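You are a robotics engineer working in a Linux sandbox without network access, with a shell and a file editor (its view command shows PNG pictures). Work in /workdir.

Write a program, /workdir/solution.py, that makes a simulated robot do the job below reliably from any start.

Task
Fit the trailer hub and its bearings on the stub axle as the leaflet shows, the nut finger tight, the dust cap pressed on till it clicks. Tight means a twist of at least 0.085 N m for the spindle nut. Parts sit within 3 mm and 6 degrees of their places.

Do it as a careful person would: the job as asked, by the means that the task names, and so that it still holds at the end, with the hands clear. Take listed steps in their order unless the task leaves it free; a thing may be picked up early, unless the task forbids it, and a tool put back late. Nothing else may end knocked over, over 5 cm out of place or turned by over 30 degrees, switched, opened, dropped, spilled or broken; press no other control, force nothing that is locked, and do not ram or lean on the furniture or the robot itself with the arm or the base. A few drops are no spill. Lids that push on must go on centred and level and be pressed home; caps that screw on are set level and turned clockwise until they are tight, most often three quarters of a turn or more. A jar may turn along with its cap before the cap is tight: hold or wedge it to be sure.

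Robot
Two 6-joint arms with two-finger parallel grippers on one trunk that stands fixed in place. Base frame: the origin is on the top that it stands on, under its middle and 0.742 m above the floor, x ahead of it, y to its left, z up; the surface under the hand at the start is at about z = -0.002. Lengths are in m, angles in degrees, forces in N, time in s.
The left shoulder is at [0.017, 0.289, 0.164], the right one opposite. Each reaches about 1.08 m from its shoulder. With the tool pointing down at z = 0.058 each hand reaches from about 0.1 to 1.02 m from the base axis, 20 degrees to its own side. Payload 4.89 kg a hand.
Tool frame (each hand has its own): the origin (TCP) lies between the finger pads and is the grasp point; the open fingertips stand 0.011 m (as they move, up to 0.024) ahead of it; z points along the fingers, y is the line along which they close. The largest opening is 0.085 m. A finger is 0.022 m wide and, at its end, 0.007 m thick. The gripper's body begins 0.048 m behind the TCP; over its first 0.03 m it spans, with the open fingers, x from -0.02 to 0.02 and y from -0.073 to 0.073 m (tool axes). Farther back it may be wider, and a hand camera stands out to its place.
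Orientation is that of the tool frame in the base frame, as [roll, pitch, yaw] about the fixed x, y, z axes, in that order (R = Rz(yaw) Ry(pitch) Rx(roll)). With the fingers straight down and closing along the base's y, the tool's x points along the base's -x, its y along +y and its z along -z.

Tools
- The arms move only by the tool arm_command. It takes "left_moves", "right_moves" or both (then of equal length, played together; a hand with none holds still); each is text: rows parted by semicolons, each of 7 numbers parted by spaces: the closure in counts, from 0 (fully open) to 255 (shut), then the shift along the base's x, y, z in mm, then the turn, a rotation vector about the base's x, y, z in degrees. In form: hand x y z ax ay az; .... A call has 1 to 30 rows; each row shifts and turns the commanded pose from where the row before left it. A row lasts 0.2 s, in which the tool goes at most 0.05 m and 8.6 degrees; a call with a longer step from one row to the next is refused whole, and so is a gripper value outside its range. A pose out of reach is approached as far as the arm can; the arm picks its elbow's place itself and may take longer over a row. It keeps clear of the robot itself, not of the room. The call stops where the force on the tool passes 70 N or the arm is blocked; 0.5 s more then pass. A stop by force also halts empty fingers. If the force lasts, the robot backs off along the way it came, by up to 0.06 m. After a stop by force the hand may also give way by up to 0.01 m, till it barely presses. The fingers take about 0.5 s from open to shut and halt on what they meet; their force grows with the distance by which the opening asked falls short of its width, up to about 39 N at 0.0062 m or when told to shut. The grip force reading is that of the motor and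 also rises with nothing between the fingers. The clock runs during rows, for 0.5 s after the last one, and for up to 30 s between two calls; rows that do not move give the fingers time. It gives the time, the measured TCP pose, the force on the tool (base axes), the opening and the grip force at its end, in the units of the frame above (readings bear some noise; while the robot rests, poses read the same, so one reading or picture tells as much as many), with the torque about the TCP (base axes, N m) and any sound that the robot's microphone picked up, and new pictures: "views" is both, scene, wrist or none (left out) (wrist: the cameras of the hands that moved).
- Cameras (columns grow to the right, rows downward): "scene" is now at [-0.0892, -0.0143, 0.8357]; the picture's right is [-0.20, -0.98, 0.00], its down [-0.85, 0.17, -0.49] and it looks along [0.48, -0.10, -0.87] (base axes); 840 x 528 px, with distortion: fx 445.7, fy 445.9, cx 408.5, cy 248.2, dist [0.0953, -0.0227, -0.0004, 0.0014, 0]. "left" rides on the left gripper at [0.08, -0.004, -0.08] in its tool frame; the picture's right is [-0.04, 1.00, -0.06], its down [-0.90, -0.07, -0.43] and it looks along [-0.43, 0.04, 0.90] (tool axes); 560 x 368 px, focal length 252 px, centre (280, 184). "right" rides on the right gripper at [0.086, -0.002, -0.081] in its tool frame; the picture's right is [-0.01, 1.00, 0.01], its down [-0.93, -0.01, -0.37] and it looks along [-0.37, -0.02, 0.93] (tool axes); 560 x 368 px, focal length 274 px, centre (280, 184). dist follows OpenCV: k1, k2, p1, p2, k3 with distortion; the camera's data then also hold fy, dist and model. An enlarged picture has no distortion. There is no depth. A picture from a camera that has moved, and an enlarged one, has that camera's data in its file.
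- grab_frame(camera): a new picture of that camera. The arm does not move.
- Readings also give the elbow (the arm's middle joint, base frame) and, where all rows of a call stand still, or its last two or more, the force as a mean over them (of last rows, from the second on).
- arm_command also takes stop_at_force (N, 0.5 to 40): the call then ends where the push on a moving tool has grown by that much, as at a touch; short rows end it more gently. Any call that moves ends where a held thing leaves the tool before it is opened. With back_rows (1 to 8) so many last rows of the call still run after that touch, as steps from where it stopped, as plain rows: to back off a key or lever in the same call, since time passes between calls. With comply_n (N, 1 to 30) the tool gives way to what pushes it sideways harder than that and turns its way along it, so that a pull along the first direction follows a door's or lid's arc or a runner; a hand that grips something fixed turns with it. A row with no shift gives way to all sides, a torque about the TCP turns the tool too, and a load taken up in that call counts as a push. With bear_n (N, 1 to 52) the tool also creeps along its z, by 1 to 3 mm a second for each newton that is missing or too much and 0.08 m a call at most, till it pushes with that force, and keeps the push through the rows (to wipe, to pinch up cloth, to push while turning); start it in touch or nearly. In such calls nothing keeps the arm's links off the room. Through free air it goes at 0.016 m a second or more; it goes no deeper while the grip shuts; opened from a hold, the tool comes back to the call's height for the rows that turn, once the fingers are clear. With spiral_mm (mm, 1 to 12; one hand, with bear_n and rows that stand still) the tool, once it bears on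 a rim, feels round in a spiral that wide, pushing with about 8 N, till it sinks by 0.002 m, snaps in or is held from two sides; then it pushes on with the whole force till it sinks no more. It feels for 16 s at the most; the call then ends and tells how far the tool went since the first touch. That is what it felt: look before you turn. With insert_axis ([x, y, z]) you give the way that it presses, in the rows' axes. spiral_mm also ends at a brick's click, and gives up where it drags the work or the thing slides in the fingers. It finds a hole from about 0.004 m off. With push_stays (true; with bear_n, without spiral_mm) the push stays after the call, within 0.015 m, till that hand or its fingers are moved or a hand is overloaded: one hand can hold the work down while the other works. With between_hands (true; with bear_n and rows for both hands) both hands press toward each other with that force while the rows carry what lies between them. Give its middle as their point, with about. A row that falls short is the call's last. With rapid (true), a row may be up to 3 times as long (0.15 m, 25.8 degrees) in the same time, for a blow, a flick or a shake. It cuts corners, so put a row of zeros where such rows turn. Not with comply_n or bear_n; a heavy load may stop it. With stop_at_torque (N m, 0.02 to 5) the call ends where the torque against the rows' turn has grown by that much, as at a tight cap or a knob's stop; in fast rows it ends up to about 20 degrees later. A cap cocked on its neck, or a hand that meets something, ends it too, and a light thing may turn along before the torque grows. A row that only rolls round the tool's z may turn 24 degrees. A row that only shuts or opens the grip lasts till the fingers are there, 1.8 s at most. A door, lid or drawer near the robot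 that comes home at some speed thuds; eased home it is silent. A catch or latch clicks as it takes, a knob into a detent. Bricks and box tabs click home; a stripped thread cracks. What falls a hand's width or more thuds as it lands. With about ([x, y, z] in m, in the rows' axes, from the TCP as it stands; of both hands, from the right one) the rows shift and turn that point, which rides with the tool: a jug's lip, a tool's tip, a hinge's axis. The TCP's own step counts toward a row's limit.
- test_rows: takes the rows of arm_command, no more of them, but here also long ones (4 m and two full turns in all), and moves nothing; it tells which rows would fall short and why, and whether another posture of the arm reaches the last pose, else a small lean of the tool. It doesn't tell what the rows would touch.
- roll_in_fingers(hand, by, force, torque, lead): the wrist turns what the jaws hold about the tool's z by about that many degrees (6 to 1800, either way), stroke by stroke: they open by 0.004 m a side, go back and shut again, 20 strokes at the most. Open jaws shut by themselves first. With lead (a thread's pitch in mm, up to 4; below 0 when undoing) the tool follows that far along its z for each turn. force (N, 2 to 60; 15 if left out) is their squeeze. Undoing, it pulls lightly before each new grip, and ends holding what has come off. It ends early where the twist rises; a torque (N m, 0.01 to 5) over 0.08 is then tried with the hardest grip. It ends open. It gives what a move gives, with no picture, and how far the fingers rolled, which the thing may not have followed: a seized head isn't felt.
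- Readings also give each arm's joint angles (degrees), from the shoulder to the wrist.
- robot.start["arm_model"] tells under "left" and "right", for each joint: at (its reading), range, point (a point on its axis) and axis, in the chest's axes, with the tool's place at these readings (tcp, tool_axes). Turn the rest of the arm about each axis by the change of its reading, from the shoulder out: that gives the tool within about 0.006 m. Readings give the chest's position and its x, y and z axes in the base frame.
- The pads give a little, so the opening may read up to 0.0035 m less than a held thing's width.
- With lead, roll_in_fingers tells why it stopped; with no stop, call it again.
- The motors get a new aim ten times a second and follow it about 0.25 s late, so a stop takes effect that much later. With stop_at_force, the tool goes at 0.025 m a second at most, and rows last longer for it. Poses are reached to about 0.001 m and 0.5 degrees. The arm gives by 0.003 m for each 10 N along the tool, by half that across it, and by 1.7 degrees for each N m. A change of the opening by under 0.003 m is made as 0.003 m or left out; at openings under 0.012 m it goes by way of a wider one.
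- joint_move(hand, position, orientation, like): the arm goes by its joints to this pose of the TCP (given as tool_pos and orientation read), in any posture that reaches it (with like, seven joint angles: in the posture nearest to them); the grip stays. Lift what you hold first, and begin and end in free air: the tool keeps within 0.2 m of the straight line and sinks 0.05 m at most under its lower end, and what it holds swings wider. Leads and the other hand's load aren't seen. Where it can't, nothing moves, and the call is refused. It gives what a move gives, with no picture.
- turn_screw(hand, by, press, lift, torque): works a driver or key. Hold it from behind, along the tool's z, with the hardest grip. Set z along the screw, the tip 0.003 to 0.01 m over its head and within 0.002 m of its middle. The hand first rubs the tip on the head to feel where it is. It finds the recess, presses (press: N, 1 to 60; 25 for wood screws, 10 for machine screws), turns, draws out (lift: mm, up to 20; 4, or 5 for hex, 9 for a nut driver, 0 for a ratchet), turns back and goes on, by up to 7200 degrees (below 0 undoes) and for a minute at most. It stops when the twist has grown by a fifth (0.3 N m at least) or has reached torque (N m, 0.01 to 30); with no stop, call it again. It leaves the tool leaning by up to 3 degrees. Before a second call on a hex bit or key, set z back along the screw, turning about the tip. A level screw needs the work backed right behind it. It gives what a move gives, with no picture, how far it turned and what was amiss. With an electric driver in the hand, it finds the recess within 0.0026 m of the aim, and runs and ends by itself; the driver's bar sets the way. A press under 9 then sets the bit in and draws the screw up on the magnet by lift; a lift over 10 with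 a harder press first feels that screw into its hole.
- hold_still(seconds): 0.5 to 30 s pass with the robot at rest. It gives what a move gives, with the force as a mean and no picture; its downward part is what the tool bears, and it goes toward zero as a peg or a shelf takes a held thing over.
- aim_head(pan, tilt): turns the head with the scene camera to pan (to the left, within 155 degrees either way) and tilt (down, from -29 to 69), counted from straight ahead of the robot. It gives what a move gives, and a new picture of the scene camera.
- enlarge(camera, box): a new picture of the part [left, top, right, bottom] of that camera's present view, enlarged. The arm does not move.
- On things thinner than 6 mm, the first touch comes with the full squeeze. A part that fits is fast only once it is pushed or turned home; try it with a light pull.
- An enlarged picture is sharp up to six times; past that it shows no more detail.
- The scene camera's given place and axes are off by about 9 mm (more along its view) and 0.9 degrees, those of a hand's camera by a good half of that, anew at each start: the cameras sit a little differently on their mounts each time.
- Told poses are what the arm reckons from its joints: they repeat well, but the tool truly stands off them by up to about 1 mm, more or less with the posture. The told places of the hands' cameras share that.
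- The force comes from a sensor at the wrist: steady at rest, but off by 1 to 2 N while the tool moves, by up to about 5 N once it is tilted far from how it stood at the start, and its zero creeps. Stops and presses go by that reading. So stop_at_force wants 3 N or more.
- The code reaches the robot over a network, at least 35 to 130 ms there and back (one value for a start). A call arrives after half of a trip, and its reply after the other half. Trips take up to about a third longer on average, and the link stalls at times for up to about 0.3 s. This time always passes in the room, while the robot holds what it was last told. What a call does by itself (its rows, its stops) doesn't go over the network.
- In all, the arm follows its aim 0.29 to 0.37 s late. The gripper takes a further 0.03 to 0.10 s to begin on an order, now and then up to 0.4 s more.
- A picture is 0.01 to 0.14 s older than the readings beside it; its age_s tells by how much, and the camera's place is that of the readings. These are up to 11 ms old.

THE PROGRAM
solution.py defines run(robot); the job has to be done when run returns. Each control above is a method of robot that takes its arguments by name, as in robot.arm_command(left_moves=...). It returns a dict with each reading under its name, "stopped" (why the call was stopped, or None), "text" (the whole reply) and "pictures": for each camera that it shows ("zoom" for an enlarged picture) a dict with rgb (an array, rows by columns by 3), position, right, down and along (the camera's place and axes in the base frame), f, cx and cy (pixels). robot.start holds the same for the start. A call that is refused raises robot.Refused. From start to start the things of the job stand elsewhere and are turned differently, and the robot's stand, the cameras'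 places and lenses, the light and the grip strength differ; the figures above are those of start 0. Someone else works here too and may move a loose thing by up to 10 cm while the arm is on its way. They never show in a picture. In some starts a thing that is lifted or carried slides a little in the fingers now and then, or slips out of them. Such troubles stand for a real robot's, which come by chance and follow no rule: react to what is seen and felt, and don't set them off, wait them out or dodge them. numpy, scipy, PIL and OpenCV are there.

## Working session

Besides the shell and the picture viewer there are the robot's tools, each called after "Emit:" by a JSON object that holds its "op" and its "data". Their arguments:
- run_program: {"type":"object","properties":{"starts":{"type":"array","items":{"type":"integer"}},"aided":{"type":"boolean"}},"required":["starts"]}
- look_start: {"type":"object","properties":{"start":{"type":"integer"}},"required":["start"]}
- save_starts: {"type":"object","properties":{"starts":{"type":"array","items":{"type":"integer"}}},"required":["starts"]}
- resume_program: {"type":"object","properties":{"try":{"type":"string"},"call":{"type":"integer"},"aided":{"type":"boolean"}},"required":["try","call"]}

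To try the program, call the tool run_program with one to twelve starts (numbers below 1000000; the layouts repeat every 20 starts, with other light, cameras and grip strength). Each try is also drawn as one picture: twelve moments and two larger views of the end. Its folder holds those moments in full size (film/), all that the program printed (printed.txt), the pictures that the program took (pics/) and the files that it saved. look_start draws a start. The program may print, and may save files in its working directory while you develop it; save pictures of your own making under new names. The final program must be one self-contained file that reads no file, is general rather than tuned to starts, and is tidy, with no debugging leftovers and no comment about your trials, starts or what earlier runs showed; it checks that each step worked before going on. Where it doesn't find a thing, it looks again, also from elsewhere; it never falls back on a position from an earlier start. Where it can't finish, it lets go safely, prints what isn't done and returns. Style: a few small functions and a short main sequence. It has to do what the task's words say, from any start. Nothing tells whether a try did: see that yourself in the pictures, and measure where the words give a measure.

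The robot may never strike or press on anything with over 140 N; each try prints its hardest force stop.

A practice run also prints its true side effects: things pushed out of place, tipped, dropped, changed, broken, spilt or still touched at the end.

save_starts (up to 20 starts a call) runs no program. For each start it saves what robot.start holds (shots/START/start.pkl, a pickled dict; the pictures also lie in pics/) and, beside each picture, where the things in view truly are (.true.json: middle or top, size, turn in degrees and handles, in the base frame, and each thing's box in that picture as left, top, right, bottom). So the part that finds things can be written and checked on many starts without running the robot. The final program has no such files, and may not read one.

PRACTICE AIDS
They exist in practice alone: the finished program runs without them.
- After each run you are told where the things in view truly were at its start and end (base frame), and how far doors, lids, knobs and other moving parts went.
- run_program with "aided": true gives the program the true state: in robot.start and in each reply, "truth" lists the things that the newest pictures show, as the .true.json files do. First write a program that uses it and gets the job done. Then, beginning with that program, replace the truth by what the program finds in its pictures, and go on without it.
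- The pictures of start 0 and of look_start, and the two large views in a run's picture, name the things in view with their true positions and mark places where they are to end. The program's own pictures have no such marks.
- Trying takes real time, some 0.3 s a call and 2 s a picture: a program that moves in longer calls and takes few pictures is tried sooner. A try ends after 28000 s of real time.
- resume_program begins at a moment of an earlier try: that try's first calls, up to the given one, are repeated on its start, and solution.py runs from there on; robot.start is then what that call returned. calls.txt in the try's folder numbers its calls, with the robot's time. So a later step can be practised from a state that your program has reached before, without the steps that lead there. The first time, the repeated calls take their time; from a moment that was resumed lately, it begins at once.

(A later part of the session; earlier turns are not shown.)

```bash
cd /workdir; cut -c1-230 runs/023_start0/trace.txt | sed -n 70,330p | cut -c1-215
```

```text
# fit get_bearings: axle 0.59 t0
# fit get_bearings: axle 0.58 t0
# fit get_bearings: axle 0.60 t0
# fit get_bearings: axle 0.51 t0
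# fit get_bearings: axle 0.54 t0
# fit get_bearings: axle 0.60 t0
61 113.3 arm_command r n3 g255 [0.0, 0.0, 0.0, 0.0, 0.0, 0.0]  -> [0.3382, 0.0355, 0.1935] [180.0, -0.3, -135.2] [-0.4, 0.8, 0.4] [-0.11, -0.06, -0.01] 0.0  
62 114.7 arm_command r n4 g255 [-0.0, 0.9, -28.4, 0.0, 0.0, 0.1]  -> [0.3386, 0.0367, 0.1649] [180.0, -0.3, -135.2] [-0.4, 0.0, 0.0] [0.01, -0.06, 0.02] 0.0  
63 117.7 arm_command r n17 g255 [0.0, 0.0, -16.0, 0.0, 0.0, 0.0] {'stop_at_force': 4} -> [0.3386, 0.0368, 0.1562] [180.0, -0.3, -135.2] [-1.5, 0.1, 1.6] [0.0, -0.18, 0.0] 0.0 stopped in row 12 (right hand): the forc
64 119.0 arm_command r n3 g255 [0.0, 0.0, -1.5, 0.0, 0.0, 0.0]  -> [0.3386, 0.0368, 0.1562] [180.0, -0.3, -135.2] [-1.7, -0.3, 3.9] [-0.01, -0.16, 0.0] 0.0  
# < touch_down cpu0.0 134.8
65 120.6 arm_command r n5 g255 [0.0, 0.0, 50.0, 0.0, 0.0, 0.0]  -> [0.3384, 0.0364, 0.2047] [180.0, -0.3, -135.2] [-1.2, 0.3, -0.7] [-0.04, -0.16, 0.0] 0.0  
66 122.4 arm_command r n3 g0 [0.0, 0.0, 0.0, 0.0, 0.0, 0.0]  -> [0.3384, 0.0365, 0.2046] [179.9, -0.3, -135.2] [-1.2, 0.6, -0.7] [-0.08, -0.17, 0.0] 0.0853  
# < calibrate cpu0.8 right [339.0 36.2 -2.9] yaw -5.5 s 0.9991 true [(1.0, -0.002)]
67 124.5 arm_command r n7 g0 [0.0, 0.0, 135.3, 0.0, 0.0, 0.0]  -> [0.3382, 0.0363, 0.3398] [-180.0, -0.4, -135.2] [-0.9, 0.0, -0.1] [0.0, -0.11, -0.02] 0.0853  
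68 131.3 arm_command r n30 g0 [-100.2, -936.8, 0.0, -0.2, -0.5, -128.8]  -> [0.238, -0.8997, 0.3393] [-179.9, 0.3, 96.1] [-0.4, 0.8, -0.1] [-0.07, -0.04, 0.0] 0.0853  
69 135.7 arm_command r n19 g0 [-550.0, 145.5, 0.0, 0.0, -0.1, -68.7]  -> [-0.3118, -0.7542, 0.3395] [179.9, 0.0, 27.5] [0.0, 0.6, 0.1] [-0.05, 0.0, 0.02] 0.0853  
70  enlarge  {'camera': 'scene', 'box': [309, 161, 515, 290]} ->   
# fit get_bearings: axle 0.55 t1
71  enlarge  {'camera': 'scene', 'box': [0, 0, 840, 528]} ->   
# < get_bearings cpu2.5 [574.3 -27.7 -2.9]
# > fit:large bearing
# > pick:large bearing
# > search:large bearing
72  enlarge  {'camera': 'scene', 'box': [423, 298, 731, 491]} ->   
73  enlarge  {'camera': 'scene', 'box': [230, 280, 530, 469]} ->   
74  enlarge  {'camera': 'scene', 'box': [45, 263, 338, 447]} ->   
75  enlarge  {'camera': 'scene', 'box': [434, 180, 704, 350]} ->   
76  enlarge  {'camera': 'scene', 'box': [263, 167, 528, 333]} ->   
77  enlarge  {'camera': 'scene', 'box': [100, 154, 359, 317]} ->   
78  enlarge  {'camera': 'scene', 'box': [443, 85, 682, 236]} ->   
79  enlarge  {'camera': 'scene', 'box': [291, 75, 526, 223]} ->   
80  enlarge  {'camera': 'scene', 'box': [144, 65, 375, 210]} ->   
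# > survey:
# < survey cpu6.1 sma 0.63 [1.4 -0.6 -2.9] t0.8/0 | nut 0.62 [-0.9 -0.6 1.2] t0.2/0 y29.6 | lar 0.59 [-1.9 -0.6 2.9] t0.8/0 | cap 0.53 [1.5 0.2 -2.1] t0.2/0 | hub 0.53 [2.2 0.9 -3.1] t0.0/0 y0.3 | ret 0.48 [0.9 -1.7
# > go_to:large bearing
81  test_rows l n10 g0 [793.9, -664.2, -314.7, -1.5, 0.4, -182.5]  ->   ['every row is in reach']
82 144.7 arm_command l n3 g85 [0.0, 0.0, 0.0, 0.0, 0.0, 0.0]  -> [-0.3117, 0.7548, 0.3397] [-179.7, 0.2, -27.2] [0.5, -0.9, 0.0] [0.14, 0.09, 0.01] 0.0572  
83 152.2 arm_command l n30 g85 [549.6, 147.7, -90.0, -0.3, 0.2, -70.8]  -> [0.2369, 0.9024, 0.2502] [179.9, 0.2, -97.8] [0.2, -0.4, -0.1] [0.06, 0.02, 0.01] 0.0572  
84 158.9 arm_command l n30 g85 [345.7, -565.4, 0.0, -0.8, 0.1, -81.7]  -> [0.5824, 0.337, 0.2495] [-179.7, -0.4, -179.4] [0.9, 0.1, -0.1] [-0.02, 0.14, 0.0] 0.0572  
85 164.4 arm_command l n20 g85 [-100.6, -246.3, -164.8, -0.4, 0.0, -30.0]  -> [0.4832, 0.0913, 0.0852] [-179.4, -0.3, 150.7] [0.7, -0.5, 0.3] [0.07, 0.11, 0.02] 0.0572  
# > inspect:large bearing
86  enlarge  {'camera': 'left', 'box': [189, 130, 362, 244]} ->   
# fit inspect:large bearing large bearing 0.81 [1.3 -0.8 -0.4] t0.2/0
87  test_rows l n3 g85 [2.1, -0.5, -63.3, 0.1, -0.9, -0.2]  ->   ['every row is in reach']
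88 166.4 arm_command l n6 g85 [2.0, -0.3, -3.3, 0.1, -0.9, -0.2]  -> [0.4852, 0.0904, 0.0819] [-179.7, 0.2, 150.2] [0.3, -0.2, -0.1] [0.03, 0.05, 0.01] 0.0572  
89 173.1 arm_command l n30 g85 [0.1, -0.2, -58.1, 0.0, 0.0, 0.0] {'stop_at_force': 4} -> [0.4851, 0.0906, 0.0248] [-179.7, 0.2, 150.2] [0.9, -0.4, 0.2] [0.07, 0.14, 0.02] 0.0572  
90 173.9 arm_command l n1 g85 [0.0, -0.0, -1.9, 0.0, 0.0, 0.0] {'stop_at_force': 4} -> [0.485, 0.0905, 0.0229] [-179.7, 0.2, 150.2] [0.3, 0.0, 0.3] [0.0, 0.05, 0.01] 0.0572  
91 175.3 arm_command l n3 g255 [0.0, 0.0, 0.0, 0.0, 0.0, 0.0]  -> [0.4848, 0.0905, 0.0233] [-179.9, 0.5, 150.2] [0.5, -0.6, 0.7] [0.08, 0.12, 0.01] 0.0439  
# < pick cpu6.4 held [-0.4 -0.0 25.7][-0.0 0.3]
# > thread_on:large bearing
92 179.6 arm_command l n18 g255 [-146.7, -54.5, 154.4, -0.0, -0.1, -8.5]  -> [0.3386, 0.0365, 0.1769] [-179.7, 0.7, 141.9] [0.8, -0.5, -0.9] [0.1, 0.12, 0.0] 0.0439  
# > check_hold:large bearing
93  enlarge  {'camera': 'left', 'box': [171, 169, 394, 315]} ->   
# fit check_hold:large bearing large bearing 0.77 [1.0 -0.9 0.4] t0.5/0
# < check_hold cpu0.1 held [-0.3 0.1 25.5][-0.2 0.2]
94 181.1 arm_command l n4 g255 [0.1, -0.1, -13.2, -0.1, 0.2, -0.0]  -> [0.3387, 0.0366, 0.1638] [-179.7, 0.7, 141.9] [0.3, -0.6, -0.6] [0.1, 0.05, 0.0] 0.0439  
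95 187.7 arm_command l n30 g255 [0.0, 0.0, -44.7, 0.0, 0.0, 0.0] {'stop_at_force': 5} -> [0.339, 0.0363, 0.1194] [-179.7, 0.7, 141.9] [0.4, -0.5, -0.7] [0.07, 0.07, 0.01] 0.0439  
96 193.5 arm_command l n30 g255 [0.0, 0.0, -44.7, 0.0, 0.0, 0.0] {'stop_at_force': 5} -> [0.3388, 0.0362, 0.0848] [-179.7, 0.6, 141.9] [0.3, -0.5, 0.8] [0.09, 0.09, 0.02] 0.0439 stopped in row 26 (left hand): the fo
# > let_go:
97 194.9 arm_command l n3 g91 [0.0, 0.0, 0.0, 0.0, 0.0, 0.0]  -> [0.3389, 0.0362, 0.0848] [-179.4, 0.3, 141.9] [0.8, 0.0, 0.4] [0.01, 0.14, 0.0] 0.0551  
98 197.7 arm_command l n11 g91 [0.0, 0.0, 105.2, 0.0, 0.0, 0.0]  -> [0.3387, 0.0361, 0.1903] [-179.4, 0.3, 141.9] [0.4, -0.2, -0.8] [0.03, 0.04, -0.01] 0.0551  
# > finish:large bearing
# > fit:hub
# > pick:hub
# > go_to:hub
99 199.8 arm_command l n7 g91 [0.0, 0.0, 150.0, 0.0, 0.0, 0.0]  -> [0.3383, 0.0366, 0.3406] [-179.4, 0.3, 141.9] [0.5, -0.3, -0.2] [0.06, 0.08, -0.01] 0.0551  
100 207.2 arm_command l n30 g91 [-219.9, 873.1, 0.0, -0.0, 1.1, 136.3]  -> [0.1195, 0.909, 0.34] [-179.6, -0.5, -82.2] [0.5, -0.1, -0.1] [0.03, 0.07, 0.01] 0.0551  
101 211.7 arm_command l n15 g91 [-430.4, -154.6, 0.0, 0.1, 0.2, 54.5]  -> [-0.3119, 0.7544, 0.3402] [-179.9, 0.0, -27.5] [0.9, -0.6, 0.1] [0.09, 0.13, 0.0] 0.0551  
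102  test_rows r n14 g0 [684.7, 986.4, -300.1, -0.1, 0.1, 251.0]  ->   ['every row is in reach']
103 213.2 arm_command r n3 g55 [0.0, 0.0, 0.0, 0.0, 0.0, 0.0]  -> [-0.3115, -0.7543, 0.3394] [179.9, 0.0, 27.5] [0.1, 0.3, 0.1] [-0.03, 0.04, 0.01] 0.0673  
104 219.8 arm_command r n30 g55 [459.3, -221.4, -7.6, -0.0, 0.0, 70.7]  -> [0.1482, -0.9749, 0.332] [180.0, 0.0, 98.1] [-0.9, 0.2, 0.5] [-0.03, -0.12, 0.01] 0.0673  
105 226.5 arm_command r n30 g55 [494.0, 319.8, 0.0, -0.0, 0.0, 73.1]  -> [0.6419, -0.6549, 0.332] [-179.9, 0.1, 171.5] [-0.2, 0.3, -0.3] [-0.06, -0.04, 0.0] 0.0673  
106 233.1 arm_command r n30 g55 [-9.4, 620.6, -40.0, -0.0, 0.0, 69.5]  -> [0.6321, -0.0346, 0.2919] [179.8, -0.2, -119.0] [-0.9, -0.2, -0.1] [0.06, -0.14, 0.0] 0.0673  
107 238.9 arm_command r n26 g55 [-259.2, 267.4, -192.5, -0.0, 0.0, 37.8]  -> [0.3732, 0.2325, 0.0994] [180.0, -0.2, -81.4] [-0.2, 0.4, 0.7] [-0.04, -0.01, 0.03] 0.0673  
# > inspect:hub
108  enlarge  {'camera': 'right', 'box': [107, 98, 464, 332]} ->   
# fit inspect:hub hub 0.46 [0.6 0.7 -1.3] t0.3/0 y0.4
109  test_rows r n3 g55 [-1.5, -0.4, -58.2, 0.3, 0.0, 0.1]  ->   ['every row is in reach']
110 241.1 arm_command r n6 g55 [-1.5, -0.6, 1.8, 0.3, 0.0, 0.1]  -> [0.3721, 0.2323, 0.1016] [-180.0, 0.3, -80.9] [-1.1, 0.2, 0.0] [-0.03, -0.15, 0.0] 0.0673  
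111 247.7 arm_command r n30 g55 [-0.0, 0.3, -60.0, 0.0, 0.0, 0.0] {'stop_at_force': 4} -> [0.3722, 0.2323, 0.0412] [-180.0, 0.3, -80.9] [-0.3, 0.6, 0.2] [-0.05, -0.04, 0.03] 0.0673  
112 249.2 arm_command r n3 g255 [0.0, 0.0, 0.0, 0.0, 0.0, 0.0]  -> [0.3722, 0.2318, 0.0411] [-179.9, 0.3, -80.9] [0.8, 1.1, 0.3] [-0.1, 0.22, 0.04] 0.0554  
# < pick cpu0.3 held [0.2 0.7 44.4][-0.1 0.0]
# > thread_on:hub
113 253.6 arm_command r n19 g255 [-32.1, -195.3, 152.7, -0.2, -0.1, -13.2]  -> [0.3401, 0.0365, 0.1938] [179.9, 0.2, -94.2] [-1.0, 0.4, -15.3] [-0.01, -0.11, 0.0] 0.0554  
# > check_hold:hub
114  enlarge  {'camera': 'right', 'box': [42, 47, 531, 368]} ->   
# fit check_hold:hub hub 0.36 [0.1 0.4 0.1] t0.3/0 y0.3
# < check_hold cpu0.1 held [1.4 -0.1 43.7][0.0 0.5]
115 255.1 arm_command r n4 g255 [-0.6, 0.9, -13.7, 0.5, 0.1, -0.3]  -> [0.3391, 0.0374, 0.18] [179.8, 0.7, -94.7] [-0.1, 0.1, -15.4] [0.03, 0.0, 0.01] 0.0554  
116 261.8 arm_command r n30 g255 [0.0, 0.0, -45.0, 0.0, 0.0, 0.0] {'stop_at_force': 5} -> [0.3392, 0.0377, 0.1349] [179.8, 0.7, -94.7] [-0.8, 1.4, -15.1] [-0.18, -0.11, 0.03] 0.0554  
117 268.4 arm_command r n30 g255 [0.0, 0.0, -45.0, 0.0, 0.0, 0.0] {'stop_at_force': 5} -> [0.3388, 0.0375, 0.0902] [179.8, 0.7, -94.7] [0.1, 0.6, -15.7] [-0.05, 0.04, 0.03] 0.0554  
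118 270.0 arm_command r n4 g255 [0.0, 0.0, -6.0, 0.0, 0.0, 0.0] {'stop_at_force': 5} -> [0.3386, 0.0372, 0.088] [179.8, 0.7, -94.7] [0.1, 0.6, -15.8] [-0.09, 0.04, 0.01] 0.0554 stopped in row 4 (right hand): the for
# > let_go:
119 271.4 arm_command r n3 g57 [0.0, 0.0, 0.0, 0.0, 0.0, 0.0]  -> [0.3392, 0.0378, 0.0881] [179.8, 0.7, -94.7] [-0.2, 0.7, -0.5] [-0.08, 0.0, 0.0] 0.0662  
120 274.0 arm_command r n10 g57 [0.0, 0.0, 102.0, 0.0, 0.0, 0.0]  -> [0.3392, 0.037, 0.19] [179.8, 0.7, -94.7] [-0.5, -0.1, -0.6] [0.04, -0.06, 0.0] 0.0662  
# > finish:hub
# > press_home:hub
121 275.5 arm_command r n3 g142 [0.0, 0.0, 0.0, 0.0, 0.0, 0.0]  -> [0.3392, 0.037, 0.19] [179.8, 0.7, -94.7] [-0.7, 0.4, -0.4] [-0.04, -0.09, 0.0] 0.0374  
122 277.9 arm_command r n9 g142 [0.4, -1.0, -59.0, -0.8, 0.1, -40.5]  -> [0.3397, 0.036, 0.1312] [179.8, 0.0, -135.0] [-0.7, 0.9, 0.6] [-0.12, -0.11, 0.02] 0.0374  
123 280.9 arm_command r n12 g142 [0.0, 0.0, -12.0, 0.0, 0.0, 0.0] {'stop_at_force': 4} -> [0.3396, 0.0361, 0.1229] [179.9, 0.0, -134.9] [-1.3, 1.0, 1.2] [-0.13, -0.15, 0.01] 0.0374 stopped in row 12 (right hand): th
124 282.1 arm_command r n3 g142 [0.0, 0.0, -1.5, 0.0, 0.0, 0.0]  -> [0.3396, 0.0361, 0.1229] [179.9, 0.0, -134.9] [-1.7, 0.5, 3.1] [-0.12, -0.14, 0.03] 0.0374  
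# < touch_down cpu0.0 102.9
125 283.4 arm_command r n3 g142 [0.0, 0.0, -2.5, 0.0, 0.0, 0.0]  -> [0.3396, 0.0361, 0.1228] [179.9, 0.0, -135.0] [-2.9, -1.3, 10.4] [-0.14, -0.07, 0.02] 0.0374  
126 284.6 arm_command r n3 g142 [0.0, 0.0, -2.5, 0.0, 0.0, 0.0]  -> [0.3396, 0.0361, 0.1228] [179.8, 0.0, -135.0] [-3.7, -2.3, 15.5] [-0.2, -0.01, 0.0] 0.0382  
127 285.8 arm_command r n3 g142 [0.0, 0.0, -2.5, 0.0, 0.0, 0.0]  -> [0.3396, 0.0361, 0.1227] [179.8, 0.0, -134.9] [-5.3, -3.7, 22.9] [-0.23, 0.01, 0.02] 0.0389  
128 288.1 arm_command r n8 g142 [-0.6, 0.1, 73.2, -0.1, -0.1, -0.3]  -> [0.3392, 0.0368, 0.1869] [-179.8, -0.3, -135.4] [-0.3, 0.3, -0.8] [-0.03, -0.02, 0.01] 0.0374  
# > fit:small bearing
# > pick:small bearing
# > go_to:small bearing
129 290.1 arm_command r n7 g142 [0.0, 0.0, 152.9, 0.0, 0.0, 0.0]  -> [0.3389, 0.0367, 0.3396] [-179.8, -0.3, -135.4] [-0.1, 0.8, 0.1] [-0.06, 0.0, 0.0] 0.0374  
130 297.1 arm_command r n30 g142 [-100.8, -936.1, 0.0, 0.0, 0.0, -128.8]  -> [0.2385, -0.8996, 0.3392] [180.0, 0.0, 95.9] [-0.4, 0.3, -0.5] [-0.02, -0.06, 0.02] 0.0374  
131 301.5 arm_command r n19 g142 [-549.8, 145.5, 0.0, 0.0, 0.0, -68.7]  -> [-0.3111, -0.7535, 0.3395] [-179.9, 0.0, 27.2] [-0.6, 0.2, -0.6] [0.0, -0.07, 0.01] 0.0374  
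132  test_rows l n12 g91 [807.2, -754.3, -319.2, -1.2, 1.0, -182.7]  ->   ['every row is in reach']
133 302.8 arm_command l n3 g101 [0.0, 0.0, 0.0, 0.0, 0.0, 0.0]  -> [-0.3119, 0.7543, 0.3401] [-179.8, 0.0, -27.4] [0.6, -0.4, -0.3] [0.06, 0.1, 0.01] 0.0511  
134 309.5 arm_command l n30 g101 [488.6, 187.7, -90.0, -0.1, 0.3, -60.9]  -> [0.1767, 0.9421, 0.2501] [179.9, 0.1, -88.4] [0.5, -0.3, -0.4] [0.04, 0.08, 0.01] 0.0511  
135 316.1 arm_command l n30 g101 [454.0, -448.0, 0.0, -0.5, 0.4, -70.3]  -> [0.6306, 0.4938, 0.2496] [179.9, -0.4, -158.3] [0.5, -0.2, 0.5] [0.03, 0.06, 0.01] 0.0511  
136 322.7 arm_command l n30 g101 [-134.6, -494.2, -169.2, -0.6, 0.3, -51.5]  -> [0.4955, -0.0002, 0.081] [-179.5, -0.6, 150.1] [0.0, -0.4, -0.3] [0.06, 0.01, 0.01] 0.0511  
137 323.6 arm_command l n1 g101 [0.0, 0.0, 0.0, 0.0, 0.0, 0.0]  -> [0.4955, -0.0002, 0.0811] [-179.5, -0.6, 150.1] [0.4, -0.5, 0.0] [0.08, 0.05, 0.01] 0.0511  
# > inspect:small bearing
138  enlarge  {'camera': 'left', 'box': [199, 134, 357, 238]} ->   
# fit inspect:small bearing small bearing 0.81 [0.7 -1.3 -0.3] t0.0/0
139  test_rows l n3 g101 [-1.8, -0.5, -57.4, -0.1, -0.8, -0.3]  ->   ['every row is in reach']
140 325.6 arm_command l n6 g101 [-1.9, -0.5, 2.6, -0.1, -0.8, -0.3]  -> [0.4934, -0.0002, 0.0832] [-179.8, -0.2, 149.6] [0.7, -0.4, -1.0] [0.07, 0.11, 0.02] 0.0511  
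141 332.2 arm_command l n30 g101 [0.0, -0.0, -60.0, 0.0, 0.0, 0.0] {'stop_at_force': 4} -> [0.4939, -0.0007, 0.0234] [-179.8, -0.2, 149.6] [0.6, -0.3, -0.5] [0.04, 0.11, 0.02] 0.0511  
142 333.7 arm_command l n3 g255 [0.0, 0.0, 0.0, 0.0, 0.0, 0.0]  -> [0.4938, -0.0008, 0.0236] [-179.8, -0.2, 149.6] [0.4, -0.5, -0.2] [0.06, 0.07, 0.01] 0.0396  
# < pick cpu0.2 held [-0.6 1.0 25.9][-0.2 -0.2]
# > thread_on:small bearing
143 337.9 arm_command l n18 g255 [-156.5, 35.2, 153.1, -0.0, 0.3, -8.3]  -> [0.3373, 0.035, 0.1761] [-179.6, -0.3, 141.4] [0.4, -0.6, -1.1] [0.1, 0.05, 0.01] 0.0396  
# > check_hold:small bearing
144  enlarge  {'camera': 'left', 'box': [183, 175, 386, 308]} ->   
# fit check_hold:small bearing small bearing 0.78 [0.6 -0.8 0.6] t0.3/0
# < check_hold cpu0.1 held [-0.2 0.5 25.4][-0.1 -0.2]
145 339.4 arm_command l n4 g255 [0.6, 0.1, -13.4, 0.0, -0.1, -0.0]  -> [0.3375, 0.0348, 0.163] [-179.6, -0.3, 141.4] [0.6, 0.2, -0.2] [-0.01, 0.1, 0.02] 0.0396  
146 343.6 arm_command l n30 g255 [0.0, 0.0, -45.0, 0.0, 0.0, 0.0] {'stop_at_force': 5} -> [0.3386, 0.0348, 0.14] [-179.6, -0.3, 141.4] [0.8, 0.1, -1.0] [0.05, 0.0, 0.01] 0.0396 stopped in row 18 (left hand): the for
147 346.2 arm_command l n10 g255 [0.0, 0.0, -2.5, 0.0, 0.0, 0.0]  -> [0.3382, 0.0351, 0.1377] [-179.6, 0.1, 141.5] [1.4, 0.1, -0.4] [0.04, 0.04, 0.01] 0.0396  
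148 348.6 arm_command l n17 g255 [0.1, 0.2, -25.4, 0.2, -0.3, 0.0] {'stop_at_force': 5} -> [0.3388, 0.0356, 0.128] [-179.7, 0.1, 141.4] [2.1, -0.9, -2.6] [0.15, 0.02, 0.03] 0.0396 stopped in row 9 (left hand): the f
# > let_go:
149 350.1 arm_command l n3 g104 [0.0, 0.0, 0.0, 0.0, 0.0, 0.0]  -> [0.3377, 0.0344, 0.1292] [-179.7, 0.1, 141.4] [0.5, -0.3, -0.1] [0.06, 0.08, 0.02] 0.0504  
150 352.3 arm_command l n8 g104 [0.0, 0.0, 62.0, 0.0, 0.0, 0.0]  -> [0.3374, 0.0348, 0.1909] [-179.7, 0.1, 141.4] [0.7, -0.1, -0.4] [0.03, 0.1, 0.0] 0.0504  
# > finish:small bearing
# > press_home:small bearing
151 353.9 arm_command l n3 g186 [0.0, 0.0, 0.0, 0.0, 0.0, 0.0]  -> [0.3374, 0.0348, 0.1909] [-179.7, 0.1, 141.4] [0.8, -0.4, -0.5] [0.07, 0.11, 0.0] 0.0238  
152 355.6 arm_command l n5 g186 [0.2, -0.3, -40.2, 0.3, -0.1, 0.0]  -> [0.3378, 0.0343, 0.1511] [180.0, -0.2, 141.4] [0.7, -0.3, 0.3] [0.04, 0.11, 0.02] 0.0238  
153 358.3 arm_command l n24 g186 [0.0, 0.0, -24.0, 0.0, 0.0, 0.0] {'stop_at_force': 4} -> [0.3377, 0.0343, 0.1426] [180.0, -0.2, 141.4] [1.0, -0.6, 0.5] [0.09, 0.14, 0.02] 0.0238 stopped in row 11 (left hand): the f
154 359.6 arm_command l n3 g186 [0.0, 0.0, -1.5, 0.0, 0.0, 0.0]  -> [0.3377, 0.0343, 0.1426] [180.0, -0.2, 141.4] [0.5, 0.1, 2.8] [0.07, 0.16, 0.02] 0.0238  
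# < touch_down cpu0.0 120.8
155 360.8 arm_command l n3 g186 [0.0, 0.0, -2.5, 0.0, 0.0, 0.0]  -> [0.3381, 0.034, 0.1416] [179.9, -0.2, 141.4] [0.0, 0.2, 7.7] [0.14, 0.15, 0.03] 0.0238  
156 362.0 arm_command l n3 g186 [0.0, 0.0, -2.5, 0.0, 0.0, 0.0]  -> [0.3383, 0.0343, 0.1404] [180.0, -0.1, 141.4] [-1.3, -0.9, 9.4] [0.1, 0.06, 0.03] 0.0238  
157 363.3 arm_command l n3 g186 [0.0, 0.0, -2.5, 0.0, 0.0, 0.0]  -> [0.3384, 0.0341, 0.14] [179.9, -0.3, 141.5] [-3.0, 2.7, 17.4] [0.16, 0.22, 0.03] 0.0238  
158 364.5 arm_command l n3 g186 [0.0, 0.0, -2.5, 0.0, 0.0, 0.0]  -> [0.3385, 0.0341, 0.1383] [179.9, -0.3, 141.5] [-3.7, 2.8, 19.4] [0.25, 0.26, 0.03] 0.0238  
159 366.3 arm_command l n3 g186 [0.0, 0.0, -2.5, 0.0, 0.0, 0.0]  -> [0.3387, 0.0345, 0.1374] [179.8, 0.1, 141.5] [-1.6, 1.9, 18.7] [0.26, 0.13, 0.05] 0.0212  
160 367.6 arm_command l n3 g186 [0.0, 0.0, -2.5, 0.0, 0.0, 0.0]  -> [0.3386, 0.0342, 0.1364] [179.8, 0.1, 141.5] [-2.1, 4.5, 25.2] [0.2, 0.22, 0.02] 0.0205  
161 368.8 arm_command l n3 g186 [0.0, 0.0, -2.5, 0.0, 0.0, 0.0]  -> [0.3386, 0.0341, 0.1363] [179.7, 0.1, 141.5] [-3.1, 5.3, 30.4] [0.26, 0.26, 0.02] 0.0205  
162 370.0 arm_command l n3 g186 [0.0, 0.0, -2.5, 0.0, 0.0, 0.0]  -> [0.3387, 0.0341, 0.1341] [179.6, 0.0, 141.5] [-4.0, 5.8, 32.8] [0.31, 0.21, 0.03] 0.0209  
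163 371.2 arm_command l n3 g186 [0.0, 0.0, -2.5, 0.0, 0.0, 0.0]  -> [0.3385, 0.0342, 0.132] [179.6, 0.0, 141.5] [-4.3, 6.4, 33.1] [0.29, 0.22, 0.03] 0.0209  
164 372.5 arm_command l n3 g186 [0.0, 0.0, -2.5, 0.0, 0.0, 0.0]  -> [0.3384, 0.0341, 0.1296] [179.6, 0.1, 141.5] [-4.6, 6.6, 35.0] [0.35, 0.24, 0.05] 0.0209  
165 373.7 arm_command l n3 g186 [0.0, 0.0, -2.5, 0.0, 0.0, 0.0]  -> [0.3383, 0.0341, 0.1296] [179.5, 0.1, 141.5] [-5.8, 7.6, 41.5] [0.34, 0.27, 0.08] 0.0209  
166 374.9 arm_command l n3 g186 [0.0, 0.0, -2.5, 0.0, 0.0, 0.0]  -> [0.3384, 0.0342, 0.1296] [179.6, 0.2, 141.5] [-6.8, 5.0, 46.4] [0.38, 0.19, 0.08] 0.0209  
167 376.2 arm_command l n3 g186 [0.0, 0.0, -2.5, 0.0, 0.0, 0.0]  -> [0.3382, 0.0339, 0.1295] [179.4, 0.2, 141.5] [-9.0, 9.1, 53.8] [0.43, 0.24, 0.04] 0.0212  
168 377.4 arm_command l n9 g186 [1.3, 1.0, 79.1, -0.1, -0.2, 0.0]  -> [0.3388, 0.0353, 0.1584] [179.9, -0.1, 141.5] [0.9, -0.5, -0.4] [0.08, 0.15, 0.0] 0.0227 stopped in row 4 (left hand): the held thing left the to
# TROUBLE press_home stopped in row 4 (left hand): the held thing left the tool; the commanded pose is now the measured one
# TROUBLE finish stopped in row 4 (left hand): the held thing left the tool; the commanded pose is now the measured one
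# > let_go:
169 378.8 arm_command l n3 g154 [0.0, 0.0, 0.0, 0.0, 0.0, 0.0]  -> [0.3387, 0.0353, 0.1584] [179.9, -0.1, 141.5] [0.9, -0.4, -0.6] [0.07, 0.14, 0.02] 0.0335  
170 380.7 arm_command l n6 g154 [0.0, 0.0, 31.6, 0.0, 0.0, 0.0]  -> [0.3386, 0.0353, 0.1896] [179.9, -0.1, 141.5] [0.8, -0.3, -0.8] [0.05, 0.11, 0.0] 0.0335  
# > pick:small bearing
# > search:small bearing
171 382.7 arm_command l n7 g154 [0.0, 0.0, 150.0, 0.0, 0.0, 0.0]  -> [0.3388, 0.0349, 0.3396] [179.9, -0.1, 141.5] [0.2, 0.0, 0.0] [0.02, 0.05, 0.01] 0.0335  
172 389.3 arm_command l n30 g154 [-219.8, 874.2, 0.0, -0.1, -0.2, 136.6]  -> [0.1181, 0.909, 0.3401] [-179.9, 0.1, -81.9] [1.1, -0.9, -0.2] [0.15, 0.16, 0.01] 0.0335  
173 393.0 arm_command l n15 g154 [-430.6, -154.8, 0.0, -0.0, -0.0, 54.6]  -> [-0.3121, 0.7538, 0.3397] [179.8, 0.1, -27.4] [0.7, 0.0, 0.1] [0.01, 0.11, 0.02] 0.0335  
174  enlarge  {'camera': 'scene', 'box': [423, 298, 731, 491]} ->   
175  enlarge  {'camera': 'scene', 'box': [230, 280, 530, 469]} ->   
176  enlarge  {'camera': 'scene', 'box': [45, 263, 338, 447]} ->   
177  enlarge  {'camera': 'scene', 'box': [434, 180, 704, 350]} ->   
178  enlarge  {'camera': 'scene', 'box': [263, 167, 528, 333]} ->   
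179  enlarge  {'camera': 'scene', 'box': [100, 154, 359, 317]} ->   
180  enlarge  {'camera': 'scene', 'box': [443, 85, 682, 236]} ->   
181  enlarge  {'camera': 'scene', 'box': [291, 75, 526, 223]} ->   
182  enlarge  {'camera': 'scene', 'box': [144, 65, 375, 210]} ->   
# > survey:
# < survey cpu4.8 nut 0.62 [0.5 -1.1 -0.8] t0.2/0 y29.6 | cap 0.53 [-1.7 -1.1 2.2] t6.4/0 | was 0.47 [2.4 -0.8 -2.9] t7.4/0 | ret 0.47 [0.9 -1.7 -3.2] t0.9/0 | sma 0.43 [0.1 -0.1 0.1] t0.6/0
# > go_to:small bearing
183  test_rows r n10 g142 [650.5, 790.5, -225.3, -1.2, 0.5, 197.7]  ->   ['every row is in reach']
184 399.9 arm_command r n3 g101 [0.0, 0.0, 0.0, 0.0, 0.0, 0.0]  -> [-0.311, -0.7536, 0.3395] [-179.9, 0.0, 27.2] [-0.4, 0.5, -0.7] [-0.04, -0.05, 0.0] 0.0515  
185 406.5 arm_command r n30 g101 [555.8, -143.4, -90.0, -0.3, -0.0, 69.5]  -> [0.2446, -0.8971, 0.2495] [-179.6, 0.2, 96.5] [-1.1, 0.5, 0.2] [-0.05, -0.17, 0.02] 0.0515  
186 413.1 arm_command r n30 g101 [332.8, 576.4, 0.0, -0.5, 0.3, 80.2]  -> [0.5772, -0.3203, 0.2497] [-179.3, 0.3, 176.9] [-0.5, -0.1, -0.6] [0.06, -0.09, 0.03] 0.0515  
187 418.6 arm_command r n24 g101 [-238.5, 358.0, -75.3, -0.4, 0.3, 48.1]  -> [0.3389, 0.0375, 0.1745] [-179.2, -0.1, -135.3] [-0.2, 0.3, -0.1] [-0.01, -0.04, 0.01] 0.0515  
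# > inspect:small bearing
188  enlarge  {'camera': 'right', 'box': [202, 159, 367, 268]} ->   
# fit inspect:small bearing small bearing 0.36 [0.2 0.2 -0.0] t0.7/0
# TROUBLE inspect it is not where it was seen
# TROUBLE pick it is not where it was seen
# > let_go:
189 420.1 arm_command r n3 g68 [0.0, 0.0, 0.0, 0.0, 0.0, 0.0]  -> [0.3389, 0.0374, 0.1744] [-179.2, -0.1, -135.3] [-0.6, 0.2, -0.2] [0.02, -0.1, 0.02] 0.0623  
190 421.8 arm_command r n5 g68 [0.0, 0.0, 15.3, 0.0, 0.0, 0.0]  -> [0.3389, 0.0377, 0.1895] [-179.2, -0.1, -135.3] [-0.7, -0.2, -0.8] [0.06, -0.08, 0.02] 0.0623  
# > pick:small bearing
# > search:small bearing
191 423.8 arm_command r n7 g68 [0.0, 0.0, 150.0, 0.0, 0.0, 0.0]  -> [0.3387, 0.037, 0.3394] [-179.2, -0.1, -135.3] [-0.3, 0.0, 0.1] [0.03, -0.03, 0.03] 0.0623  
192 430.6 arm_command r n30 g68 [-100.2, -936.5, 0.0, 0.9, -0.6, -128.9]  -> [0.2386, -0.8981, 0.3396] [179.9, 0.1, 95.7] [-0.1, 0.6, -1.2] [-0.05, -0.02, 0.02] 0.0623  
193 435.0 arm_command r n19 g68 [-550.0, 145.5, 0.0, 0.3, 0.0, -68.8]  -> [-0.3113, -0.7527, 0.3394] [-179.8, -0.1, 26.8] [-0.3, 0.5, -0.4] [-0.03, -0.05, 0.03] 0.0623  
194  enlarge  {'camera': 'scene', 'box': [423, 298, 731, 491]} ->   
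195  enlarge  {'camera': 'scene', 'box': [230, 280, 530, 469]} ->   
196  enlarge  {'camera': 'scene', 'box': [45, 263, 338, 447]} ->   
197  enlarge  {'camera': 'scene', 'box': [434, 180, 704, 350]} ->   
198  enlarge  {'camera': 'scene', 'box': [263, 167, 528, 333]} ->   
199  enlarge  {'camera': 'scene', 'box': [100, 154, 359, 317]} ->   
200  enlarge  {'camera': 'scene', 'box': [443, 85, 682, 236]} ->   
201  enlarge  {'camera': 'scene', 'box': [291, 75, 526, 223]} ->   
202  enlarge  {'camera': 'scene', 'box': [144, 65, 375, 210]} ->   
# > survey:
# < survey cpu4.6 nut 0.61 [-0.9 -0.5 1.2] t0.1/0 y29.8 | cap 0.55 [1.6 0.2 -2.1] t0.1/0 | ret 0.48 [0.9 -1.7 -3.2] t0.8/0 | was 0.47 [2.4 -0.9 -2.9] t7.2/0
# TROUBLE search it was not found
# TROUBLE pick it was not found
# > let_go:
203 441.6 arm_command r n3 g36 [0.0, 0.0, 0.0, 0.0, 0.0, 0.0]  -> [-0.3113, -0.7528, 0.3394] [-179.8, -0.1, 26.9] [-0.6, 0.3, -1.0] [-0.01, -0.09, 0.02] 0.0734  
204 443.1 arm_command r n4 g36 [0.0, 0.0, 0.0, 0.0, 0.0, 0.0]  -> [-0.3113, -0.7528, 0.3394] [-179.8, -0.1, 26.9] [-0.4, 0.5, -0.8] [-0.05, -0.06, 0.02] 0.0734  
# > pick:small bearing
# > search:small bearing
205  enlarge  {'camera': 'scene', 'box': [423, 298, 731, 491]} ->   
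206  enlarge  {'camera': 'scene', 'box': [230, 280, 530, 469]} ->   
207  enlarge  {'camera': 'scene', 'box': [45, 263, 338, 447]} ->   
208  enlarge  {'camera': 'scene', 'box': [434, 180, 704, 350]} ->   
209  enlarge  {'camera': 'scene', 'box': [263, 167, 528, 333]} ->   
210  enlarge  {'camera': 'scene', 'box': [100, 154, 359, 317]} ->   
211  enlarge  {'camera': 'scene', 'box': [443, 85, 682, 236]} ->   
212  enlarge  {'camera': 'scene', 'box': [291, 75, 526, 223]} ->   
213  enlarge  {'camera': 'scene', 'box': [144, 65, 375, 210]} ->   
# > survey:
# < survey cpu4.3 nut 0.63 [0.5 -1.1 -0.8] t0.1/0 y29.7 | cap 0.52 [-1.7 -1.1 2.1] t6.2/0 | ret 0.48 [0.9 -1.7 -3.2] t0.8/0 | was 0.47 [2.4 -0.8 -2.9] t7.5/0
# TROUBLE search it was not found
# TROUBLE pick it was not found
# > let_go:
214 449.4 arm_command r n3 g3 [0.0, 0.0, 0.0, 0.0, 0.0, 0.0]  -> [-0.3113, -0.7528, 0.3394] [-179.8, -0.1, 26.9] [-0.5, 0.0, -0.7] [0.02, -0.07, 0.03] 0.0842  
215 450.8 arm_command r n4 g3 [0.0, 0.0, 0.0, 0.0, 0.0, 0.0]  -> [-0.3113, -0.7528, 0.3394] [-179.8, -0.1, 26.9] [-0.4, 0.2, -1.1] [0.0, -0.06, 0.03] 0.0842  
# > pick:small bearing
# > search:small bearing
216  enlarge  {'camera': 'scene', 'box': [423, 298, 731, 491]} ->   
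217  enlarge  {'camera': 'scene', 'box': [230, 280, 530, 469]} ->   
218  enlarge  {'camera': 'scene', 'box': [45, 263, 338, 447]} ->   
219  enlarge  {'camera': 'scene', 'box': [434, 180, 704, 350]} ->   
220  enlarge  {'camera': 'scene', 'box': [263, 167, 528, 333]} ->   
221  enlarge  {'camera': 'scene', 'box': [100, 154, 359, 317]} ->   
222  enlarge  {'camera': 'scene', 'box': [443, 85, 682, 236]} ->   
223  enlarge  {'camera': 'scene', 'box': [291, 75, 526, 223]} ->   
224  enlarge  {'camera': 'scene', 'box': [144, 65, 375, 210]} ->   
# > survey:
# < survey cpu4.3 nut 0.61 [0.5 -1.1 -0.8] t0.0/0 y29.7 | cap 0.53 [1.6 0.2 -2.2] t0.2/0 | ret 0.48 [0.9 -1.7 -3.2] t0.7/0 | was 0.47 [2.4 -0.9 -2.9] t7.4/0 | sma 0.31 [32.9 -69.5 -68.0] t92.2/0
# > go_to:small bearing
225  test_rows l n12 g154 [680.9, -805.6, -311.6, 108.3, 109.0, -119.1]  ->   ["left hand would fall short: row 8, 9, 10, 11 (row 8: the arm would meet the robot's body; short by 0.062 m and 7.0 degrees; another pos
226  test_rows l n12 g154 [680.9, -805.6, -311.6, 109.5, 118.6, -128.4]  ->   ["left hand would fall short: row 8, 9, 10, 11 (row 8: the arm would meet the robot's body; short by 0.052 m and 6.0 degrees; another pos
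227  test_rows l n12 g154 [680.9, -805.6, -311.6, 107.0, 99.3, -109.7]  ->   ["left hand would fall short: row 8, 9, 10, 11 (row 8: the arm would meet the robot's body; short by 0.059 m and 5.0 degrees; another post
228  test_rows l n12 g154 [680.9, -805.6, -311.6, 110.8, 128.2, -137.8]  ->   ["left hand would fall short: row 8, 9, 10, 11 (row 8: the arm would meet the robot's body; short by 0.009 m and 1.0 degrees; another pos
229  test_rows l n12 g154 [680.9, -805.6, -311.6, 105.7, 89.7, -100.4]  ->   ["left hand would fall short: row 8, 9, 10, 11 (row 8: the arm would meet the robot's body; short by 0.055 m and 5.0 degrees; another post
230  test_rows l n12 g154 [680.9, -805.6, -311.6, 112.0, 137.8, -147.1]  ->   ["left hand would fall short: row 9, 10 (row 9: the arm would meet the robot's body; short by 0.154 m and 19.0 degrees; another posture o
231  test_rows l n12 g154 [680.9, -805.6, -311.6, 104.4, 80.1, -91.0]  ->   ["left hand would fall short: row 9, 10, 11 (row 9: the arm would meet the robot's body; short by 0.19 m and 16.0 degrees; another posture 
232  test_rows l n12 g154 [680.9, -805.6, -311.6, 113.2, 147.5, -156.4]  ->   ["left hand would fall short: row 9, 10 (row 9: the arm would meet the robot's body; short by 0.094 m and 12.0 degrees; another posture o
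233  test_rows l n12 g154 [680.9, -805.6, -311.6, 103.1, 70.5, -81.7]  ->   ["left hand would fall short: row 9, 10, 11 (row 9: the arm would meet the robot's body; short by 0.163 m and 13.0 degrees; another posture
234  test_rows l n12 g154 [680.9, -805.6, -311.6, 114.4, 157.1, -165.8]  ->   ["left hand would fall short: row 9, 10, 11 (row 9: the arm would meet the robot's body; short by 0.099 m and 14.0 degrees; another postu
235  test_rows l n12 g154 [680.9, -805.6, -311.6, 101.8, 60.9, -72.4]  ->   ["left hand would fall short: row 9, 10, 11 (row 9: the arm would meet the robot's body; short by 0.135 m and 10.0 degrees; another posture
236  test_rows l n12 g154 [680.9, -805.6, -311.6, 115.6, 166.7, -175.1]  ->   ["left hand would fall short: row 9, 10, 11 (row 9: the arm would meet the robot's body; short by 0.109 m and 15.0 degrees; another postu
```

```bash
cd /workdir; ls -l --time-style=full-iso runs/023_start0 runs/023_start0/pics | awk '{print $7,$9}' | head -40; tail -5 runs/023_start0/printed.txt; sed -n 330,420p runs/023_start0/trace.txt | grep -v test_rows | cut -c1-200; head -20 runs/023_start0/calls.txt
```

```text
 
 
10:43:34.242413979 cal.pkl
00:00:00.000000000 calls.txt
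10:49:52.423435844 film
00:00:00.000000000 film.png
10:49:31.595749959 log.pkl
10:49:11.452143220 pics
10:49:31.591557169 printed.txt
10:41:34.511024775 solution.py
10:49:31.591557169 trace.txt
 
 
 
00:00:00.000000000 000_left.json
00:00:00.000000000 000_left.png
00:00:00.000000000 000_right.json
00:00:00.000000000 000_right.png
00:00:00.000000000 000_scene.json
00:00:00.000000000 000_scene.png
00:00:00.000000000 001_left.json
00:00:00.000000000 001_left.png
00:00:00.000000000 002_right.json
00:00:00.000000000 002_right.png
00:00:00.000000000 012_scene.json
00:00:00.000000000 012_scene.png
00:00:00.000000000 013_scene.json
00:00:00.000000000 013_scene.png
00:00:00.000000000 014_zoom.json
00:00:00.000000000 014_zoom.png
00:00:00.000000000 021_zoom.json
00:00:00.000000000 021_zoom.png
00:00:00.000000000 024_zoom.json
00:00:00.000000000 024_zoom.png
00:00:00.000000000 028_zoom.json
00:00:00.000000000 028_zoom.png
00:00:00.000000000 031_zoom.json
00:00:00.000000000 031_zoom.png
00:00:00.000000000 035_zoom.json
00:00:00.000000000 035_zoom.png
small bearing: it was not found
small bearing: it was not found
small bearing: it is out of reach
Not finished: the small bearing could not be fitted
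real 476 s
# TROUBLE go_to it is out of reach
# TROUBLE pick it is out of reach
# > let_go:
273 459.6 arm_command r n3 g0 [0.0, 0.0, 0.0, 0.0, 0.0, 0.0]  -> [-0.3113, -0.7528, 0.3394] [-179.8, -0.1, 26.9] [-0.4, 0.7, -0.7] [-0.07, -0.06, 0.02] 0.0842  
274 461.0 arm_command r n4 g0 [0.0, 0.0, 0.0, 0.0, 0.0, 0.0]  -> [-0.3113, -0.7528, 0.3394] [-179.8, -0.1, 26.9] [-0.7, 0.5, -1.0] [-0.03, -0.1, 0.03] 0.0842  
# TROUBLE fit the small bearing could not be fitted
1 0.1 s grab_frame
2 0.1 s grab_frame
3 1.6 s arm_command
4 9.0 s arm_command
5 12.7 s arm_command
6 14.1 s arm_command
7 21.6 s arm_command
8 25.4 s arm_command
9 26.7 s aim_head
10 26.8 s grab_frame
11 26.8 s enlarge
12 33.5 s arm_command
13 37.1 s arm_command
14 37.2 s test_rows
15 38.6 s arm_command
16 38.7 s enlarge
17 38.8 s test_rows
18 42.4 s arm_command
19 42.4 s enlarge
20 42.5 s test_rows
```

```bash
cd /workdir; for d in runs/011_* runs/010_* runs/012_* runs/013_* runs/014_*; do echo $d $(stat -c %y $d/solution.py | cut -c12-19) $(stat -c %y $d/trace.txt | cut -c12-19) $(tail -1 $d/calls.txt) $(ls $d/pics/*.png | wc -l); done | sort -k2; nproc; ps aux --sort=-%cpu | head -5
```

```text
runs/010_start1 09:35:37 09:37:37 101 171.3 s arm_command 42
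runs/010_start107 09:35:48 09:37:51 101 176.5 s arm_command 42
runs/010_start65 09:35:49 09:37:42 101 163.3 s arm_command 42
runs/010_start44 09:35:49 09:37:47 100 165.7 s arm_command 42
runs/010_start22 09:35:51 09:37:42 100 156.9 s arm_command 42
runs/010_start86 09:36:12 09:38:09 101 167.9 s arm_command 42
runs/011_start41 09:42:25 09:44:40 105 190.6 s arm_command 44
runs/011_start63 09:42:35 09:44:49 105 177.4 s arm_command 44
runs/011_start47 09:42:36 09:44:51 105 176.8 s arm_command 44
runs/011_start49 09:42:37 09:44:29 121 100.9 s arm_command 30
runs/011_start52 09:42:38 09:44:21 126 94.6 s arm_command 30
runs/011_start55 09:43:01 09:45:11 104 176.3 s arm_command 44
runs/011_start56 09:43:02 09:45:11 104 173.1 s arm_command 44
runs/011_start59 09:43:03 09:45:03 104 162.3 s arm_command 44
runs/011_start54 09:43:04 09:45:08 104 168.9 s arm_command 44
runs/011_start57 09:43:27 09:44:50 115 96.0 s arm_command 30
runs/012_start0 09:47:23 09:49:42 121 177.7 s arm_command 25
runs/013_start0 09:51:44 09:54:53 138 215.0 s arm_command 30
runs/014_start0 09:55:46 09:58:27 134 191.6 s arm_command 30
2
USER       PID %CPU %MEM    VSZ   RSS TTY      STAT START   TIME COMMAND
root         1  0.2  0.3  65108 13276 ?        S<Ll 09:10   0:18 /process_api --firecracker-init --addr 0.0.0.0:2024 --max-ws-buffer-size 32768 --block-local-connections --log-vsock-port 5002 --control-vsock-port 5001 --listen-vsock-port 2024 --tcp-readiness-only --auth-required
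root       711  0.2  0.0      0     0 ?        I    09:11   0:13 [kdamond.0]
root       923  0.0  0.0      0     0 ?        I    09:15   0:00 [kworker/0:1-cgroup_pidlist_destroy]
```

```bash
cd /workdir; for s in 49 52 57; do tail -n 6 runs/011_start$s/printed.txt | cut -c1-250; tail -n 2 runs/011_start$s/trace.txt | cut -c1-330; done; ls shots | wc -l; cat dev/tr.py | head -30; cat dev/t_find.py
```

```text
short right -90
short right -30
short right 30
short right 90
short right 0
left over ['cap', 'large bearing', 'retainer', 'small bearing', 'nut', 'washer', 'hub']
120 96.5 arm_command r n3 g0 [0.0, 0.0, 92.6, 0.0, 0.0, 0.0]  -> [0.1118, -0.5475, 0.3403] [179.9, -2.5, 3.0] [0.1, 0.9, -0.2] [-0.11, 0.01, -0.02] 0.0851  
121 100.9 arm_command r n18 g0 [-423.0, -207.3, 0.0, -0.6, 2.6, 24.3]  -> [-0.3121, -0.7546, 0.3397] [-179.9, 0.0, 27.3] [0.5, 0.7, -0.2] [-0.09, 0.07, -0.01] 0.0851  
short right -90
short right -30
short right 30
short right 90
short right 0
left over ['cap', 'large bearing', 'retainer', 'small bearing', 'nut', 'washer', 'hub']
125 90.5 arm_command r n3 g0 [0.0, 0.0, 87.0, 0.0, 0.0, 0.0]  -> [0.0786, -0.5625, 0.3407] [178.8, -8.6, 2.7] [0.5, 0.2, -0.3] [-0.03, 0.04, -0.01] 0.0852  
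126 94.6 arm_command r n16 g0 [-390.4, -192.0, 0.0, -1.1, 8.9, 24.6]  -> [-0.3122, -0.7544, 0.3401] [179.8, -0.1, 27.0] [0.3, -0.4, 0.2] [0.07, 0.04, -0.01] 0.0852  
short right -90
short right -30
short right 30
short right 90
short right 0
left over ['cap', 'large bearing', 'retainer', 'small bearing', 'nut', 'washer', 'hub']
114 91.7 arm_command r n2 g0 [0.0, 0.0, 59.4, 0.0, 0.0, 0.0]  -> [0.1001, -0.5493, 0.3404] [179.9, -0.2, 25.2] [0.1, 0.0, 0.2] [-0.01, 0.01, -0.01] 0.0853  
115 96.0 arm_command r n17 g0 [-410.9, -205.8, 0.0, 0.0, 0.2, 2.1]  -> [-0.3114, -0.7544, 0.34] [-180.0, -0.4, 27.4] [0.1, -0.4, 0.0] [0.06, 0.0, 0.0] 0.0853  
40
import json,pickle
SH={'dust cap':'cap','large taper bearing':'large','nut retainer':'retainer','small taper bearing':'small','spindle nut':'nut','thrust washer':'washer','trailer hub':'hub'}
def truth(s):
    T={}
    for c in ['scene','left','right']:
        for t in json.load(open(f'/workdir/shots/{s}/pics/000_{c}.true.json'))['things']:
            T[SH.get(t['name'],t['name'])]=t
    return T
def start(s): return pickle.load(open(f'/workdir/shots/{s}/start.pkl','rb'))
def line(s):
    T=truth(s)
    return f'{s:3d} '+' '.join((f"{n[:3]}({T[n]['centre'][0]*1000:.0f},{T[n]['centre'][1]*1000:.0f}"+(f" T{T[n]['tilt']}" if T[n]['tilt'] else '')+')') if n in T else n+'?' for n in SH.values())+f" s={T['hub']['size'][0]}"
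from load import *
for d in runs(11):
    if not os.path.exists(d+'/cal.pkl'): continue
    L=log(d); C=cal(d); fix,ax,s=C['scene']
    l=[l for l in L if l['tag']=='whole'][0]; T=l['truth']; t=time.time(); v=view(l,fix)
    B=Bench(v,ax,s); V=[view(l,fix) for l in L if l['tag']=='tile']
    if d[-2:] in sys.argv: B.tumbled=set(SH.values())
    F=B.survey(list(SH.values()),V); print(d[-3:],'%.1fs'%(time.time()-t),B.leaflet.p)
    for n in SH.values():
        sh=B.shapes[n]; out=[]
        for sc,_,Q in sorted([f for f in B.finds if f[1]==n],key=lambda f:-f[0])[:3]:
            near=[m for m in T if norm((sh.middle(Q)-T[m]['centre'])[:2])<0.015]
            out.append(('*' if F.get(n) is Q else '')+'%s %.2f t%.0f'%(near[0][:3] if near else '-',sc,Q.tilt))
        print('  ',n[:5].ljust(5),T[n]['tilt'],' | '.join(out))
```

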